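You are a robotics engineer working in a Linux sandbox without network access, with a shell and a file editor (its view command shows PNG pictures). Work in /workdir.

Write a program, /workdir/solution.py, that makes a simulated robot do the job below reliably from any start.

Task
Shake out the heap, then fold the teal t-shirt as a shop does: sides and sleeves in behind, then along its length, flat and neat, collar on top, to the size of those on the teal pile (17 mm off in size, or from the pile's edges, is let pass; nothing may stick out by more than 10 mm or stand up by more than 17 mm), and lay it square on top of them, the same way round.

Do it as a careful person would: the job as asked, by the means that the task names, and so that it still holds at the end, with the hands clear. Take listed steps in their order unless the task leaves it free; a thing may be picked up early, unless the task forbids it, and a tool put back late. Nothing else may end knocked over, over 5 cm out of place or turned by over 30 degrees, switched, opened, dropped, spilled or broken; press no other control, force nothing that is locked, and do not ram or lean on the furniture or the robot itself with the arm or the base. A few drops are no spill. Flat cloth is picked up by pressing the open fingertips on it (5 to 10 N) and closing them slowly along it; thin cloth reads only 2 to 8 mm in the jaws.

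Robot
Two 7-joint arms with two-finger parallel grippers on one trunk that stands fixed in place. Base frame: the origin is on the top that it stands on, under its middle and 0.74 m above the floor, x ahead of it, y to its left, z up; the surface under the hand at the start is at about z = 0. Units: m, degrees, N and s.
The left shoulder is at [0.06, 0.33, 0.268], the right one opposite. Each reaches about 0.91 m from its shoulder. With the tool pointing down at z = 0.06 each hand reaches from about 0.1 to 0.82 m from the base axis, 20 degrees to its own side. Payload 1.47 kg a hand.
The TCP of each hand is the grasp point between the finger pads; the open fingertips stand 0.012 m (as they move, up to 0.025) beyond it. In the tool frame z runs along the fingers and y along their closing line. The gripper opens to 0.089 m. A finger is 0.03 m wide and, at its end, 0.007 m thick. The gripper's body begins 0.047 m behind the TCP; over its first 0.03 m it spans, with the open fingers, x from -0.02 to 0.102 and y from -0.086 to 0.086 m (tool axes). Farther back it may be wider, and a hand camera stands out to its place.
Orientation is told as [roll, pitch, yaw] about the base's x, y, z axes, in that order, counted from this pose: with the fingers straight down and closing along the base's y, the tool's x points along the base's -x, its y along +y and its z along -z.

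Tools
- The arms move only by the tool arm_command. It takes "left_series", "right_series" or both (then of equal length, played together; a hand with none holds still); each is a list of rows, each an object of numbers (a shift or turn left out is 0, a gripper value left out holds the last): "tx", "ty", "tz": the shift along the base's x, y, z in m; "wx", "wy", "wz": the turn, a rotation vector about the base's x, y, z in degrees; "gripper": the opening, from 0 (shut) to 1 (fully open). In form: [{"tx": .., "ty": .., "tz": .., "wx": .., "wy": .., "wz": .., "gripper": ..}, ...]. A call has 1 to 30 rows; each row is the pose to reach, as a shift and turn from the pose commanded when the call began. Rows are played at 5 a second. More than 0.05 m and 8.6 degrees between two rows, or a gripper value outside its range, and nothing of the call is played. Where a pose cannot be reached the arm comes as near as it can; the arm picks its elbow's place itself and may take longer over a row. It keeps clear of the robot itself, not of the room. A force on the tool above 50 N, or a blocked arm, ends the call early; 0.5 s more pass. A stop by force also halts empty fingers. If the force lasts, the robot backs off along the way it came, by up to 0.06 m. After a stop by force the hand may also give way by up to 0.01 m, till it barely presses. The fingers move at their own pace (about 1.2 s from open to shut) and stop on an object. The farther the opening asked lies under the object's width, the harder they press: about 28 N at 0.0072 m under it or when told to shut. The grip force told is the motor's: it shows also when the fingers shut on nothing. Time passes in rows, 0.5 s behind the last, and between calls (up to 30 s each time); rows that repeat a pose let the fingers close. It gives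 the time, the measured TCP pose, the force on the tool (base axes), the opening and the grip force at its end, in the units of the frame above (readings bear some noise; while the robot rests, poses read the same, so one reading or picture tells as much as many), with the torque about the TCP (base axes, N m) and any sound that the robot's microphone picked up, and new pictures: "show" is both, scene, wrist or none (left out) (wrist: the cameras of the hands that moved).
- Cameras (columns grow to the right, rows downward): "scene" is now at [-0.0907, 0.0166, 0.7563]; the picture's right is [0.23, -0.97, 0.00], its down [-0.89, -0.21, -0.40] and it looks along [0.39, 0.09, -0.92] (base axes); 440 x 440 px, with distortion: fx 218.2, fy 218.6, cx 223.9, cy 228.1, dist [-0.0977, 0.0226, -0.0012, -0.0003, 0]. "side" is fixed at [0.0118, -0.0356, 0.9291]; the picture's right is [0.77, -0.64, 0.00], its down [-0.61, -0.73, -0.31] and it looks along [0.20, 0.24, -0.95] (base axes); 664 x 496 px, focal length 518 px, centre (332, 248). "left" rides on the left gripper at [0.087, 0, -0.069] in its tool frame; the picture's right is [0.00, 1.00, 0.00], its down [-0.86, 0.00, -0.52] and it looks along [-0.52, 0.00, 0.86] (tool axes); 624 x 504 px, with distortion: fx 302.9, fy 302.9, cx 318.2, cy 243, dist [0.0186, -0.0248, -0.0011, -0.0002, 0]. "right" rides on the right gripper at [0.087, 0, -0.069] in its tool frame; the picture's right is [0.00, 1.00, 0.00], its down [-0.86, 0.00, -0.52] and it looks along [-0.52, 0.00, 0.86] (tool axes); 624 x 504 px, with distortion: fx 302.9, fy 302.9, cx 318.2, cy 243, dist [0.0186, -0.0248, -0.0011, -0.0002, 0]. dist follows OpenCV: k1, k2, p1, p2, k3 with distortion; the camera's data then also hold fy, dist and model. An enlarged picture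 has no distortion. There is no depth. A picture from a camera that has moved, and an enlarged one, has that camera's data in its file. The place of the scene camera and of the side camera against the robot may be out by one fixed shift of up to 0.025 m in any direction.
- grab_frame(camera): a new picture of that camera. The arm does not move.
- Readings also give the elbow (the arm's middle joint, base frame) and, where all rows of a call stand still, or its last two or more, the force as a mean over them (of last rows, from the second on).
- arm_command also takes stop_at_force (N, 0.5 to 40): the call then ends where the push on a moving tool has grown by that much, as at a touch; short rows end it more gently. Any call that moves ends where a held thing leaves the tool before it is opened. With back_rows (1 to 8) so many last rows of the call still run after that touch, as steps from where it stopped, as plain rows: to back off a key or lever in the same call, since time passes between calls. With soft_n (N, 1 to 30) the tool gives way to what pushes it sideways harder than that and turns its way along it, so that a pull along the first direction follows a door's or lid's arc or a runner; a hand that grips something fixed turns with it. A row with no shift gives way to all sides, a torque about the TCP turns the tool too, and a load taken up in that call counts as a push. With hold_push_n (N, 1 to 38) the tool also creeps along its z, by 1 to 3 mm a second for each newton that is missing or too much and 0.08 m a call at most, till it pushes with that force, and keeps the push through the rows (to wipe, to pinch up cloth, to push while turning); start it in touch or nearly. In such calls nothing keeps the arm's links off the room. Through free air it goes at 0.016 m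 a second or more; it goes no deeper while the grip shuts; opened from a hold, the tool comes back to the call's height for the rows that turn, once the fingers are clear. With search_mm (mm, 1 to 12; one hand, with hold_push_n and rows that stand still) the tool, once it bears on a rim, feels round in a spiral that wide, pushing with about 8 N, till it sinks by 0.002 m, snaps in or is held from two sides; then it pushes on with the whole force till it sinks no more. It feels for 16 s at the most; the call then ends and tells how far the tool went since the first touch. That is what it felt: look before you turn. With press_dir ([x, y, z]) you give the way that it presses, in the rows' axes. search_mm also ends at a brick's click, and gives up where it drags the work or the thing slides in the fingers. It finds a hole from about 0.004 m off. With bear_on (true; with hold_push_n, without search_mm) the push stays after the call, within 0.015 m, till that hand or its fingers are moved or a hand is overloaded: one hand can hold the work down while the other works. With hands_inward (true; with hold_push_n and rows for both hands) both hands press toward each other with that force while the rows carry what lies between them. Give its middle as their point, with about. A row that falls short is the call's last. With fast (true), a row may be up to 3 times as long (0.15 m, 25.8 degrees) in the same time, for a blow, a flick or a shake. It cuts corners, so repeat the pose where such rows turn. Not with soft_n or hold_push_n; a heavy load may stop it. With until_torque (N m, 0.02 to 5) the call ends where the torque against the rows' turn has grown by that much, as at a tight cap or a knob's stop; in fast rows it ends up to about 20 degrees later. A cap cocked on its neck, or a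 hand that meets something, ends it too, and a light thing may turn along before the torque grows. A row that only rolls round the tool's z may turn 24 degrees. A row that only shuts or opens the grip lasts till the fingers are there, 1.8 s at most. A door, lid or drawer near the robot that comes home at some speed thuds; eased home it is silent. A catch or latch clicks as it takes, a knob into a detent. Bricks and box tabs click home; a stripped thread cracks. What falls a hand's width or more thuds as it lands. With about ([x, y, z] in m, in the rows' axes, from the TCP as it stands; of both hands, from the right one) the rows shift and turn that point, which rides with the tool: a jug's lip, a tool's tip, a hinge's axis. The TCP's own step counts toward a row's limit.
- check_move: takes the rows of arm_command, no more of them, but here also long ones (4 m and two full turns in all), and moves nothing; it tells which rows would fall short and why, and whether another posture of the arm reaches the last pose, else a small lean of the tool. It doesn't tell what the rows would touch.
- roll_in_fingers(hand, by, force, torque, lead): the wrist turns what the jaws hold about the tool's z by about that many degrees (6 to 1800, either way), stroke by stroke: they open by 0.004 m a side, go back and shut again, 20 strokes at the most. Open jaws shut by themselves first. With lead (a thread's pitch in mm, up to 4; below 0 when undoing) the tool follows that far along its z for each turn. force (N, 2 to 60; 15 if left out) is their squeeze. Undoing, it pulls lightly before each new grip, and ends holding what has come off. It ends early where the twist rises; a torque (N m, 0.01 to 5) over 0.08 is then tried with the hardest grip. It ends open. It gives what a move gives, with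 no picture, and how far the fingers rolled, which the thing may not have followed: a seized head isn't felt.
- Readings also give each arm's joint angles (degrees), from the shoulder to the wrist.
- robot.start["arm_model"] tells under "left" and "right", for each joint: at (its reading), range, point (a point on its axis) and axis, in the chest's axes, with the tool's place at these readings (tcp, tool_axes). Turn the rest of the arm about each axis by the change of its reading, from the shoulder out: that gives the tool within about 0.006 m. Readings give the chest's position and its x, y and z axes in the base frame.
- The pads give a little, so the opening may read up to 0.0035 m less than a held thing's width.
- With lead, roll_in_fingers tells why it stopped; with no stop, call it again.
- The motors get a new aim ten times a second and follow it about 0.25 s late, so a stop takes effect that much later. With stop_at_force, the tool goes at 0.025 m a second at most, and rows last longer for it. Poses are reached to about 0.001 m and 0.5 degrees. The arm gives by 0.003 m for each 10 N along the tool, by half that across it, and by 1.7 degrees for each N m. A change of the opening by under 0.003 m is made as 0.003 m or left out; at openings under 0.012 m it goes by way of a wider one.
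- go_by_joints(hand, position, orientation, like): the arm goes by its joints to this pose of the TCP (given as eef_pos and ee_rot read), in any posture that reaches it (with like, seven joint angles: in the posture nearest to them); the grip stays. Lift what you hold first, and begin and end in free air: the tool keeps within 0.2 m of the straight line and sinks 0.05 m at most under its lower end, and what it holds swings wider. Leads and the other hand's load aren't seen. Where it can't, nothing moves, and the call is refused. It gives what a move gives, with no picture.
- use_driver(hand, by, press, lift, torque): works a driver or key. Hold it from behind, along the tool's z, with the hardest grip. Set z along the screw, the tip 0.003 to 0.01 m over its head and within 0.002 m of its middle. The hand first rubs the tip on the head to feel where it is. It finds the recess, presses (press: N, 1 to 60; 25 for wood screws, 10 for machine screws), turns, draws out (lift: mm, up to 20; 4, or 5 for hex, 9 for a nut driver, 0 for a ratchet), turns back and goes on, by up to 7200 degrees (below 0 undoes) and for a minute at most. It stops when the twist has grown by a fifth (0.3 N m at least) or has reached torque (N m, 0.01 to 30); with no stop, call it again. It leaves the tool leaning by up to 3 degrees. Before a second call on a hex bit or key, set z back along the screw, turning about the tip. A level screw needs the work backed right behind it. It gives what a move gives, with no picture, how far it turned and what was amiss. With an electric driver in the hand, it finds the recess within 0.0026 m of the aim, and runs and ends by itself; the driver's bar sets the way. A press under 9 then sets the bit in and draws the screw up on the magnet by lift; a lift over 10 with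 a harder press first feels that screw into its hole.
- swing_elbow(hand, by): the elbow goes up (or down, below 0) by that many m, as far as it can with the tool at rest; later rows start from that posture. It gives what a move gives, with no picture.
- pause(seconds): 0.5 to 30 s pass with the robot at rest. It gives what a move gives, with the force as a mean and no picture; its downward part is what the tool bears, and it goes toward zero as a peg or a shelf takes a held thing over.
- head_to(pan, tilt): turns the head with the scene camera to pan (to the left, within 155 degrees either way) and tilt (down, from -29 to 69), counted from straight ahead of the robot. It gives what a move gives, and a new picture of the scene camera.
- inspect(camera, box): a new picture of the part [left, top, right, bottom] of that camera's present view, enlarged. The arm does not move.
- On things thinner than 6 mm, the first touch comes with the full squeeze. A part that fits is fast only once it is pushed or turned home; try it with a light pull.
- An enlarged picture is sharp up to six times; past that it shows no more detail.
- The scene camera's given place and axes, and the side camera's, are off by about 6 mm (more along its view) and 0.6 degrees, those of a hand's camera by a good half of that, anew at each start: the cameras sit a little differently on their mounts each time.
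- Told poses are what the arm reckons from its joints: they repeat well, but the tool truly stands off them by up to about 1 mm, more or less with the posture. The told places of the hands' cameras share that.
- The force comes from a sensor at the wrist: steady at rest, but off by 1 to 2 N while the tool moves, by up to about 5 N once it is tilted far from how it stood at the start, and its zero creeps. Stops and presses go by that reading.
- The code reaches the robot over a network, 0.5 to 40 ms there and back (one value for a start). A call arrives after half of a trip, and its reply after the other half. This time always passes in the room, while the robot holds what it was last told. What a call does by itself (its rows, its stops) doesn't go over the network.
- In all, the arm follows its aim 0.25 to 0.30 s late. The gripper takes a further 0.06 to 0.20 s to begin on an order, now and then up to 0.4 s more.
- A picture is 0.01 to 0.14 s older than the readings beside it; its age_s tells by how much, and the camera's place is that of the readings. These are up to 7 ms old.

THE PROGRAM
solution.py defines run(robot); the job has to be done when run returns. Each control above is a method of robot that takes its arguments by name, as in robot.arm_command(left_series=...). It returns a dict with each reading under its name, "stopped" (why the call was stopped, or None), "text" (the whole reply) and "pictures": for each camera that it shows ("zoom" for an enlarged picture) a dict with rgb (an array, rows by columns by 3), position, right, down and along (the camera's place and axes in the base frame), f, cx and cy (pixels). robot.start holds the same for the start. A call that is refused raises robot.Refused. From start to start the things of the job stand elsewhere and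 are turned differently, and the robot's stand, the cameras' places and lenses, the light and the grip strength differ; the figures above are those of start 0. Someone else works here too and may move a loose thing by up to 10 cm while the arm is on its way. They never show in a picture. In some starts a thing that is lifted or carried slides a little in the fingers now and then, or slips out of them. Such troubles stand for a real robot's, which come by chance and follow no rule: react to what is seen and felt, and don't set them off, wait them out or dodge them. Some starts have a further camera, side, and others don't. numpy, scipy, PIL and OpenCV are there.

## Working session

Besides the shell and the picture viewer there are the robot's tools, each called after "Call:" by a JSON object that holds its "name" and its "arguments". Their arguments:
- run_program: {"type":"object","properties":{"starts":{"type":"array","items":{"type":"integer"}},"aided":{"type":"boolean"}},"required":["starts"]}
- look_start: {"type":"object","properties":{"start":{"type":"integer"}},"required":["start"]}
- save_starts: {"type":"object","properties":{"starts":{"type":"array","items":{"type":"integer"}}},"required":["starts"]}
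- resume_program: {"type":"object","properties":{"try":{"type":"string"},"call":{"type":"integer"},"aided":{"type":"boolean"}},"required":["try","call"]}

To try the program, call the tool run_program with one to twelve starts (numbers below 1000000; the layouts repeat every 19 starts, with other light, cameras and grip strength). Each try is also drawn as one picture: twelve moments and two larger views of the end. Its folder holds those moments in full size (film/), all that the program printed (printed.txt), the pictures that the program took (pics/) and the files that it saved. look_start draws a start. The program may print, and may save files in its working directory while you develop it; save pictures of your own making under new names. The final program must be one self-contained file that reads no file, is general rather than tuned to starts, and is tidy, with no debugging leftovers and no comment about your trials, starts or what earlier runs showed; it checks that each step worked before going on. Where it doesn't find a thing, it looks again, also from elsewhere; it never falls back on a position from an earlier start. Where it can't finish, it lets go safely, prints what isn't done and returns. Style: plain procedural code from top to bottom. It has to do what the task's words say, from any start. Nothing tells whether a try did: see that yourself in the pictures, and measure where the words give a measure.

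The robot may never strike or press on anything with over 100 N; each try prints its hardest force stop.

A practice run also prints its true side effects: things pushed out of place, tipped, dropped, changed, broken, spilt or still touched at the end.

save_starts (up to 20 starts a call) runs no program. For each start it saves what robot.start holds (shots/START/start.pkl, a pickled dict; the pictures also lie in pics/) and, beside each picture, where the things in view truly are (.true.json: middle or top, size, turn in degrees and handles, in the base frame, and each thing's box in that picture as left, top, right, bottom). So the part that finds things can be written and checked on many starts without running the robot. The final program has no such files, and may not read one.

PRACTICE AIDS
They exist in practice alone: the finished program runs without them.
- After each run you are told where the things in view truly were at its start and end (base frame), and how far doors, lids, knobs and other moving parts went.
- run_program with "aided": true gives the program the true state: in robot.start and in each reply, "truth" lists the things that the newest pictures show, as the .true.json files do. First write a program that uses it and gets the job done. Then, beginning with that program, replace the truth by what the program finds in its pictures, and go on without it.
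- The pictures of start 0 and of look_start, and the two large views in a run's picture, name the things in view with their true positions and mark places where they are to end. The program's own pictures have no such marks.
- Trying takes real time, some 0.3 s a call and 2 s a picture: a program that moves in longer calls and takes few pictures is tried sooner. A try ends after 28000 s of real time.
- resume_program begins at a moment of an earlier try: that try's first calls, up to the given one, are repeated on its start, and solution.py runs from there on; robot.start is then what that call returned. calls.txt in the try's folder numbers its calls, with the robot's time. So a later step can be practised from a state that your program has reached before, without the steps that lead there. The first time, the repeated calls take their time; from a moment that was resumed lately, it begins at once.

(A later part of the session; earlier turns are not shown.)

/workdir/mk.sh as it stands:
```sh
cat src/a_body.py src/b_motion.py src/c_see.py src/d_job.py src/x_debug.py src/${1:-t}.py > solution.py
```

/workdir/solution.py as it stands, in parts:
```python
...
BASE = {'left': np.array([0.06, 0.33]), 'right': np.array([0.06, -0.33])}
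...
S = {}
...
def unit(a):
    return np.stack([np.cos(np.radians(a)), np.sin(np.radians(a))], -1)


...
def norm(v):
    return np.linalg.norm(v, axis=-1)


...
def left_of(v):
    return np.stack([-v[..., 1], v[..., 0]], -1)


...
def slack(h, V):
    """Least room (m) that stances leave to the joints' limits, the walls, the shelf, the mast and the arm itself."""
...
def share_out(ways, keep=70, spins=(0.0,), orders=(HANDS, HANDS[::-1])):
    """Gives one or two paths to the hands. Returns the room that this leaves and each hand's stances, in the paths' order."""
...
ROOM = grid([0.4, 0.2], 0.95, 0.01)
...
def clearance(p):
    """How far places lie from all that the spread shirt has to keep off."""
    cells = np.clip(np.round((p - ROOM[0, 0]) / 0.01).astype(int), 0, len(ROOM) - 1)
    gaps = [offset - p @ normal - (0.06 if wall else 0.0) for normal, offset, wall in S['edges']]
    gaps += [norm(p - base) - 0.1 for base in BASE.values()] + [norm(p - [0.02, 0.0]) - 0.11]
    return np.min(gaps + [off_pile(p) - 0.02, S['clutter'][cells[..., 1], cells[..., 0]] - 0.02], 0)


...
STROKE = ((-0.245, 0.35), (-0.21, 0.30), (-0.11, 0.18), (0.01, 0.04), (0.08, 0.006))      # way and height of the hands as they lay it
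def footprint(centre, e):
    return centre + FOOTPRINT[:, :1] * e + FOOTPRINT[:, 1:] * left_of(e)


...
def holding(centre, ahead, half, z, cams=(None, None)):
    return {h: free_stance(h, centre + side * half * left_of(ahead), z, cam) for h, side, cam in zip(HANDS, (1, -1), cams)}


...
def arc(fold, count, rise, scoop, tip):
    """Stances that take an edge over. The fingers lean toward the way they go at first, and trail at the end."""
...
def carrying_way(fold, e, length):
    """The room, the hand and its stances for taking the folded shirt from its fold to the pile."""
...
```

View /tmp/a.png

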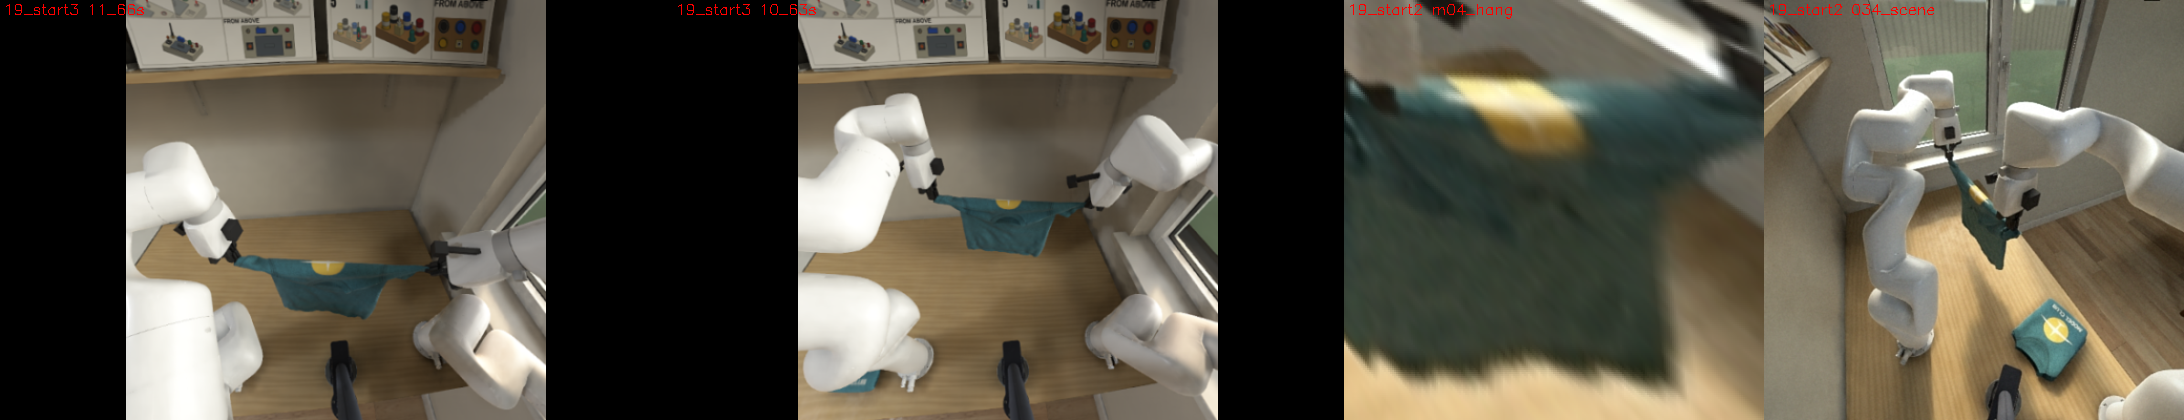

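```bash
cd /workdir; grep -l "left the tool" runs/*/log.txt runs/*/printed.txt 2>/dev/null; grep -h "left the tool" runs/*/log.txt | cut -c1-200 | head; cat dev/fake.py; cat dev/t_place.py
```

```text
runs/009_start6/log.txt
runs/009_start9/log.txt
runs/018_start10/log.txt
runs/018_start2/log.txt
   >> 136.9 stopped in row 4 (left hand): the held thing left the tool; the commanded pose is now the measured one
   >> 69.8 stopped in row 3 (left hand): the held thing left the tool; the commanded pose is now the measured one
   >> 124.9 stopped in row 4 (left hand): the held thing left the tool; the commanded pose is now the measured one
   >> 111.8 stopped in row 2 (right hand): the held thing left the tool; the commanded pose is now the measured one
"""Stand-in robot with a flat painted world: catches Python errors and shows the planned room for each step."""
import pickle, json, glob, numpy as np, os, sys, cv2, time
from scipy.spatial.transform import Rotation as Rot
sys.path.insert(0,'/workdir/dev'); import geo
DOWN=np.diag([-1.,1,-1]); CELL=0.002; O=np.array([-0.5,-0.7]); N=900
W=np.stack(np.meshgrid(O[0]+CELL*np.arange(N),O[1]+CELL*np.arange(N)),-1)
def poly(P): return cv2.fillPoly(np.zeros((N,N),'u1'),[np.round((np.array(P)-O)/CELL).astype('i4')],1)>0
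NOISE=cv2.GaussianBlur(np.random.RandomState(0).randn(N,N).astype('f4'),(0,0),0.8)*0.1+1
PILE=cv2.imread('/workdir/runs/017_start12/m02_rpile.png')[:,:321,::-1]
class Fake:
    class Refused(Exception): pass
    def __init__(s,k,g):
        s.g=g; s.start=pickle.load(open(f'/workdir/shots/{k}/start.pkl','rb')); s.r=dict(s.start); s.t=0; s.lines=[]; s.calls=0
        for f in glob.glob(f'/workdir/shots/{k}/pics/*.true.json'):
            d=json.load(open(f)); d=d if isinstance(d,list) else d['things']
            for t in d:
                if t['name']=='teal t-shirt': s.tee=t
                if t['name'].startswith('folded') and t['centre'][2]>.02: s.pile=t
        if not hasattr(s,'pile'): s.pile=dict(centre=[0.12,0.52],yaw=-100)
        a,b=np.array(s.tee['own_corners'])[2:,:2]; s.line(a,b,0.02); s.ontop=None
    def line(s,a,b,x=0):
        u=(b-a)/np.linalg.norm(b-a); d=np.array([-u[1],u[0]]); a=a-x*u; b=b+x*u; m=(a+b)/2
        s.mask=poly([a+.02*d,m+.08*d,b+.02*d,b-.02*d,m-.08*d,a-.02*d])
    def shirt(s,m,e,flap):
        d=np.array([-e[1],e[0]])
        H=[(0,.16),(.26,.162),(.25,.215),(.33,.25)]+([] if flap else [(.387,.13),(.432,.05),(.415,0.01)])
        s.mask=poly([m+a*e+b*d for a,b in H]+[m+a*e-b*d for a,b in H[::-1]])
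        s.lines=[(m+.228*e+k*.05*d,m+.287*e+k*.16*d) for k in(1,-1)] if flap else []
    def fold(s,p,q):
        u=(q-p)/np.linalg.norm(q-p); c=(p+q)/2; t=(W-c)@u
        M=((W-2*t[...,None]*u-O)/CELL).astype('f4')
        s.mask=(t>0)&(s.mask|(cv2.remap(s.mask.astype('u1'),M[...,0],M[...,1],cv2.INTER_NEAREST)>0))
    def rep(s):
        s.calls+=1; s.r=dict(s.r,time=round(s.t,1),text='',stopped=None)
        for h in('left','right'):
            V=s.g['stance_of'](h,*s.pose(h)); s.r[h+'_elbow']=s.g['limbs'](h,V)[0][11]
        return s.r
    def pose(s,h): return np.array(s.r[h+'_eef_pos']),Rot.from_euler('xyz',s.r[h+'_ee_rot'],degrees=True).as_matrix()@DOWN
    def arm_command(s,fast=False,**kw):
        s.r=dict(s.r); g=s.g; path={}
        for h in('left','right'):
            rows=kw.get(h+'_series'); p,R0=s.pose(h)
            if not rows: path[h]=g['stance_of'](h,p,R0)[None]; continue
            assert len(rows)<=30
            a=np.array([[r.get(k,0) for k in('tx','ty','tz','wx','wy','wz')] for r in rows]); b=np.vstack([np.zeros(6),a]); m=3 if fast else 1
            assert np.linalg.norm(np.diff(b[:,:3],axis=0),axis=1).max()<=0.05*m,('step',np.linalg.norm(np.diff(b[:,:3],axis=0),axis=1).max())
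            R=Rot.from_rotvec(b[:,3:],degrees=True); assert np.degrees((R[1:]*R[:-1].inv()).magnitude()).max()<=8.6*m,'turn'
            path[h]=np.array([g['stance_of'](h,p+a[i,:3],R[i+1].as_matrix()@R0) for i in range(len(a))])
            s.r[h+'_eef_pos']=list(p+a[-1,:3])
            s.r[h+'_ee_rot']=list((R[-1]*Rot.from_euler('xyz',s.r[h+'_ee_rot'],degrees=True)).as_euler('xyz',degrees=True))
            for r in rows:
                if 'gripper' in r: s.r[h+'_finger_gap']=max(r['gripper']*.089,.0035 if s.ontop is None else .005)
            n=len(rows)
        room=[g['slack'](h,path[h]).min() for h in path]+[g['apart'](*(g['limbs'](h,path[h])[0] for h in path)).min()]
        if min(room)<0.003: g['log']('      ROOM',np.round(room,3),s.t,[f.name for f in __import__('traceback').extract_stack()[-7:-2]])
        v=np.subtract(s.r['left_eef_pos'],s.r['right_eef_pos']); T=max(np.linalg.norm(v)-.45,0)*100*(s.r['left_finger_gap']<.01)*(s.r['right_finger_gap']<.01)
        for h,k in(('left',-1),('right',1)):
            s.r[h+'_wrist_force']=k*T*v/np.linalg.norm(v)+[0,0,max(0,.005-path[h][-1,2])*1800]
        if s.r['left_finger_gap']<.01 or s.r['right_finger_gap']<.01: s.held={h:path[h][-1] for h in path if s.r[h+'_finger_gap']<.01}
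        s.t+=n*.2+.5
        return s.rep()
    def go_by_joints(s,hand,position,orientation,like=None):
        s.r=dict(s.r); s.r[hand+'_eef_pos']=position; s.r[hand+'_ee_rot']=orientation; s.t+=3; return s.rep()
    def grab_frame(s,camera):
        g=s.g; p,R=s.pose(camera); A=g['CAMERA_AXES']@R.T; eye=p+R@g['CAMERA']
        v,u=np.indices((504,624)); ray=((u-318)/303)[...,None]*A[0]+((v-243)/303)[...,None]*A[1]+A[2]
        def at(z): return eye[:2]+ray[...,:2]*((z-eye[2])/np.minimum(ray[...,2],-1e-3))[...,None]
        def look(im,z): M=((at(z)-O)/CELL).astype('f4'); return cv2.remap(im.astype('f4'),M[...,0],M[...,1],cv2.INTER_LINEAR)
        tex=np.where(s.mask[...,None],[50,95,110],[160,125,85]).astype('u1')
        for a,b in s.lines: cv2.line(tex,*[tuple(map(int,np.round((x-O)/CELL))) for x in(a,b)],(35,70,80),1)
        rgb=look(tex*NOISE[...,None],0.003)
        up=g['unit'](s.pile['yaw']+90); Q=at(.036)-s.pile['centre'][:2]; a,b=Q@up,Q@g['left_of'](up)
        pile=cv2.remap(PILE,(166-b*1050).astype('f4'),(158-a*1020).astype('f4'),cv2.INTER_LINEAR)
        rgb=np.where(((abs(a)<.11)&(abs(b)<.09))[...,None],pile,rgb)
        return dict(pictures={camera:dict(rgb=rgb.clip(0,255).astype('u1'),position=eye,right=A[0],down=A[1],along=A[2],f=303.,cx=318.,cy=243.)})
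    def head_to(s,**k): return dict(s.rep(),pictures=s.start['pictures'])
def main(k,sign):
    os.makedirs('/tmp/fk%d'%k,exist_ok=True); os.chdir('/tmp/fk%d'%k); os.system('rm -f *')
    g={}; exec(compile(open('/workdir/solution.py').read(),'/workdir/solution.py','exec'),g); F=Fake(k,g); old=dict(g)
    g['vary']=lambda k:g['P'].update(n=0)
    g['front_shows']=lambda *a:sign<0
    g['table_edges']=lambda *a:[(g['unit'](a),o,w) for a,o,w in(((0,.73,True),(180,.08,False),(-90,.46,True)) if F.tee['centre'][0]<.3 else((45,1.05,True),(135,.41,True),(-135,.35,True),(-45,.4,False)))]
    def lay(robot):
        e=old['shake_and_lay'](robot); c=sum(V[:2] for V in F.held.values())/2; F.shirt(c-.31*e,e,True); F.m=c-.31*e; F.e=e; return e
    def turn(robot,folds,**k):
        ok=old['turn_over'](robot,folds,**k)
        if ok and F.lines: F.shirt(F.m,F.e,False)
        elif ok: F.fold(*folds[0][:2])
        return ok
    def look(robot,points,height,hands=g['HANDS']):
        if len(hands)==1:
            (V,)=F.held.values(); c=g['middle'](points); F.line(V[:2],V[:2]+(c-V[:2])*1.08)
        return old['look_from_above'](robot,points,height,hands)
    def carry(robot):
        F.ontop=True; old['carry'](robot); F.mask[:]=False
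    g.update(shake_and_lay=lay,turn_over=turn,look_from_above=look,carry=carry)
    t=time.process_time(); g['run'](F); print(open('log.txt').read(),'calls',F.calls,'cpu',time.process_time()-t)
if __name__=='__main__': main(int(sys.argv[1]),int(sys.argv[2]))
import sys,time,numpy as np
g={}; exec(open('/workdir/solution.py').read(),g); globals().update(g)
fam,sign=sys.argv[1],int(sys.argv[2])
S['edges']=[(unit(a),o,w) for a,o,w in(((0,.73,True),(180,.08,False),(-90,.46,True)) if fam=='A' else((45,1.05,True),(135,.41,True),(-135,.35,True),(-45,.4,False)))]
S['clutter']=np.ones(ROOM.shape[:2])
S['pile']=dict(centre=np.array([.135,.52]),up=unit(0),length=.225,width=.185) if fam=='A' else dict(centre=np.array([.264,-.012]),up=unit(154),length=.225,width=.185)
def rooms(c,e):
    d=left_of(e); m=c-.225*e; P_=lambda s,t:m+s*e+t*d
    R=lambda folds,**k:share_out([arc(f,5,k.get('rise',.45),k.get('scoop',0),0) for f in folds],keep=30)[0]
    out=[R([(P_(.25,k*.09),P_(.418,k*.09),d,.004) for k in(1,-1)],rise=.35)]
    out+=[R([(P_(.02,k*.155),P_(.02,k*.03),e,.008),(P_(.32,k*.235),P_(.32,-k*.05),e,.01)]) for k in(1,-1)]
    out+=[R([(P_(.004,k*.06),P_(.37,k*.06),d,.016) for k in(1,-1)],rise=.6,scoop=6)]
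    ahead=sign*e
    out+=[min(slack(h,V) for s,z in((-0.26,0.37),(-0.11,0.18),(0.08,0.006)) for h,V in holding(c+s*e,ahead,.235,z,{h:None for h in HANDS}).items())]
    return np.array(out)
res=[]
for a in range(-40,41,10):
    e=sign*unit(a)
    C=ROOM[::3,::3].reshape(-1,2); C=C[(norm(C-[.06,0])<.62)&(C[:,0]>.3)&(on_table(C)>.15)]
    cl=clearance(footprint(C[:,None],e)).min(1); C,cl=C[cl>0],cl[cl>0]
    k=np.argsort(np.maximum(*(norm(C-b) for b in BASE.values())))[:14]
    for c,x in zip(C[k],cl[k]): res.append((a,c,x,rooms(c,e)))
res.sort(key=lambda r:-(min(r[3][[0,3,4]].min(),r[2]+.01)+.3*r[3].min()+.1*r[3].mean()))
for a,c,x,r in res[:14]: print(fam,sign,a,np.round(c,2),round(x,3),np.round(r,3))
```

```bash
cd /workdir && sh mk.sh && cat > dev/t_place.py <<'E'
import sys,time,numpy as np
g={}; exec(open('/workdir/solution.py').read(),g); globals().update(g)
fam,sign=sys.argv[1],int(sys.argv[2])
S['edges']=[(unit(a),o,w) for a,o,w in(((0,.73,True),(180,.08,False),(-90,.46,True)) if fam=='A' else((45,1.05,True),(135,.41,True),(-135,.35,True),(-45,.4,False)))]
S['clutter']=np.ones(ROOM.shape[:2])
S['pile']=dict(centre=np.array([.135,.52]),up=unit(0),length=.189,width=.229,top=.04) if fam=='A' else dict(centre=np.array([.264,-.012]),up=unit(154),length=.189,width=.229,top=.04)
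def rooms(c,e):
    d=left_of(e); m=c-.225*e; P_=lambda s,t:m+s*e+t*d
    R=lambda folds,**k:share_out([arc(f,5,k.get('rise',.45),k.get('scoop',0),0) for f in folds],keep=30)[0]
    out=[R([(P_(.22,k*.09),P_(.418,k*.09),e,.004) for k in(1,-1)],rise=.35)]
    out+=[R([(P_(.02,k*.155),P_(.02,k*.07),e,.008),(P_(.32,k*.235),P_(.32,-k*.01),e,.01)]) for k in(1,-1)]
    out+=[R([(P_(.004,k*.06),P_(.44,k*.06),d,.016) for k in(1,-1)],rise=.6,scoop=6)]
    ahead=sign*e
    H=[holding(c+s*e,ahead,.25,z) for s,z in STROKE]
    out+=[min(slack(h,V) for x in H for h,V in x.items()), min(norm(V[:2]-BASE[h]) for x in H for h,V in x.items()), carrying_way(c+.01*e,e,.19)[0]]
    return np.array(out)
print('a c clear | flap side+ side- len stroke rmin carry')
for a,cs in eval(sys.argv[3]):
    e=sign*unit(a)
    for c in cs:
        c=np.array(c); print(fam,sign,a,c,round(clearance(footprint(c,e)).min(),3),np.round(rooms(c,e),3))
E
(for s in 1 -1; do python3 dev/t_place.py A $s "[(a,[(x,y) for x in (.42,.44,.46) for y in (-.04,0,.04)]) for a in (0,)]+[(a,[(.44,0)]) for a in (-20,-10,10,20)]"; done) > /tmp/A.txt &
for s in 1 -1; do python3 dev/t_place.py B $s "[(a,[(.46,.24),(.47,.27),(.49,.29),(.45,.29),(.5,.25)]) for a in (-40,-30,-20)]"; done; wait; cat /tmp/A.txt
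```

```text
a c clear | flap side+ side- len stroke rmin carry
B 1 -40 [0.46 0.24] -0.033 [ 0.03  -0.337  0.03   0.014  0.016  0.444  0.015]
B 1 -40 [0.47 0.27] -0.008 [ 0.03  -0.366  0.03   0.01   0.019  0.473  0.015]
B 1 -40 [0.49 0.29] 0.001 [ 0.03  -0.394  0.024  0.014  0.023  0.501  0.015]
B 1 -40 [0.45 0.29] -0.035 [ 0.03  -0.372  0.03  -0.014  0.008  0.476  0.015]
B 1 -40 [0.5  0.25] -0.007 [ 0.03  -0.367  0.028  0.011  0.028  0.478  0.015]
B 1 -30 [0.46 0.24] -0.034 [ 0.03  -0.329  0.03   0.02   0.025  0.4    0.015]
B 1 -30 [0.47 0.27] -0.002 [ 0.03  -0.36   0.03   0.016  0.025  0.427  0.015]
B 1 -30 [0.49 0.29] 0.024 [ 0.03  -0.387  0.03   0.024  0.026  0.455  0.015]
B 1 -30 [0.45 0.29] 0.007 [ 0.03  -0.369  0.03  -0.008  0.017  0.426  0.015]
B 1 -30 [0.5  0.25] -0.002 [ 0.03  -0.358  0.03   0.023  0.025  0.438  0.015]
B 1 -20 [0.46 0.24] 0.003 [ 0.03  -0.31   0.03   0.024  0.025  0.343  0.015]
B 1 -20 [0.47 0.27] 0.004 [ 0.03  -0.341  0.03   0.03   0.026  0.371  0.015]
B 1 -20 [0.49 0.29] 0.03 [ 0.03  -0.366  0.03   0.029  0.026  0.399  0.015]
B 1 -20 [0.45 0.29] 0.013 [ 0.03  -0.353  0.03   0.009  0.025  0.371  0.015]
B 1 -20 [0.5  0.25] 0.003 [ 0.03  -0.332  0.03   0.024  0.025  0.38   0.015]
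a c clear | flap side+ side- len stroke rmin carry
B -1 -40 [0.46 0.24] -0.019 [ 0.03   0.03  -0.329  0.018  0.028  0.447  0.013]
B -1 -40 [0.47 0.27] -0.008 [ 0.03   0.03  -0.358  0.018  0.025  0.475  0.013]
B -1 -40 [0.49 0.29] 0.015 [ 0.03   0.03  -0.387  0.014  0.025  0.503  0.013]
B -1 -40 [0.45 0.29] 0.019 [ 0.03   0.03  -0.361  0.009  0.025  0.476  0.013]
B -1 -40 [0.5  0.25] -0.016 [ 0.03   0.03  -0.364  0.019  0.025  0.479  0.013]
B -1 -30 [0.46 0.24] -0.053 [ 0.03   0.03  -0.336  0.03   0.026  0.444  0.013]
B -1 -30 [0.47 0.27] -0.037 [ 0.03   0.03  -0.367  0.03   0.026  0.475  0.013]
B -1 -30 [0.49 0.29] -0.011 [ 0.03   0.025 -0.395  0.027  0.025  0.502  0.013]
B -1 -30 [0.45 0.29] -0.022 [ 0.03   0.03  -0.371  0.017  0.033  0.482  0.013]
B -1 -30 [0.5  0.25] -0.042 [ 0.03   0.03  -0.367  0.02   0.026  0.472  0.013]
B -1 -20 [0.46 0.24] -0.087 [ 0.03   0.03  -0.335  0.03   0.026  0.434  0.013]
B -1 -20 [0.47 0.27] -0.056 [ 0.03   0.03  -0.365  0.03   0.029  0.465  0.013]
B -1 -20 [0.49 0.29] -0.029 [ 0.03   0.019 -0.393  0.03   0.025  0.493  0.013]
B -1 -20 [0.45 0.29] -0.047 [ 0.03   0.03  -0.371  0.027  0.027  0.458  0.012]
B -1 -20 [0.5  0.25] -0.061 [ 0.03   0.03  -0.365  0.022  0.025  0.466  0.013]
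a c clear | flap side+ side- len stroke rmin carry
A 1 0 [ 0.42 -0.04] 0.035 [ 0.018  0.03   0.03  -0.04   0.025  0.122  0.012]
A 1 0 [0.42 0.  ] 0.035 [ 0.025  0.03   0.03  -0.034  0.022  0.14   0.012]
A 1 0 [0.42 0.04] 0.035 [ 0.018  0.03   0.03  -0.04   0.015  0.122  0.012]
A 1 0 [ 0.44 -0.04] 0.015 [ 0.017  0.03   0.03  -0.04   0.025  0.141  0.012]
A 1 0 [0.44 0.  ] 0.015 [ 0.024  0.03   0.03  -0.034  0.02   0.157  0.012]
A 1 0 [0.44 0.04] 0.015 [ 0.017  0.03   0.03  -0.034  0.008  0.141  0.012]
A 1 0 [ 0.46 -0.04] -0.005 [ 0.015  0.03   0.03  -0.006  0.021  0.16   0.012]
A 1 0 [0.46 0.  ] -0.005 [ 0.021  0.03   0.03  -0.005  0.012  0.174  0.012]
A 1 0 [0.46 0.04] -0.005 [ 0.015  0.03   0.03  -0.006  0.009  0.16   0.012]
A 1 -20 [0.44 0.  ] 0.007 [0.007 0.023 0.03  0.006 0.006 0.19  0.012]
A 1 -10 [0.44 0.  ] 0.008 [ 0.009  0.03   0.03  -0.025  0.013  0.158  0.012]
A 1 10 [0.44 0.  ] 0.008 [ 0.009  0.03   0.03  -0.025  0.015  0.158  0.012]
A 1 20 [0.44 0.  ] 0.007 [0.007 0.03  0.023 0.006 0.025 0.19  0.012]
a c clear | flap side+ side- len stroke rmin carry
A -1 0 [ 0.42 -0.04] 0.01 [ 0.03   0.026  0.03  -0.04   0.026  0.283  0.013]
A -1 0 [0.42 0.  ] 0.01 [ 0.03   0.03   0.03  -0.034  0.025  0.291  0.014]
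A -1 0 [0.42 0.04] 0.01 [ 0.03   0.03   0.026 -0.034  0.026  0.283  0.014]
A -1 0 [ 0.44 -0.04] -0.01 [0.03  0.025 0.03  0.005 0.029 0.303 0.014]
A -1 0 [0.44 0.  ] -0.01 [0.03  0.03  0.03  0.005 0.029 0.31  0.014]
A -1 0 [0.44 0.04] -0.01 [0.03  0.03  0.025 0.005 0.029 0.303 0.014]
A -1 0 [ 0.46 -0.04] -0.03 [ 0.03   0.019  0.03  -0.015  0.014  0.322  0.014]
A -1 0 [0.46 0.  ] -0.03 [ 0.03   0.028  0.028 -0.015  0.015  0.33   0.014]
A -1 0 [0.46 0.04] -0.03 [ 0.03   0.03   0.019 -0.015  0.014  0.322  0.014]
A -1 -20 [0.44 0.  ] -0.036 [ 0.03   0.03   0.03  -0.009 -0.023  0.251  0.013]
A -1 -10 [0.44 0.  ] -0.019 [ 0.03   0.025  0.03  -0.002  0.004  0.276  0.014]
A -1 10 [0.44 0.  ] -0.019 [ 0.03   0.03   0.025 -0.002  0.004  0.276  0.005]
A -1 20 [0.44 0.  ] -0.036 [ 0.03   0.03   0.03  -0.009 -0.023  0.251 -0.009]
```

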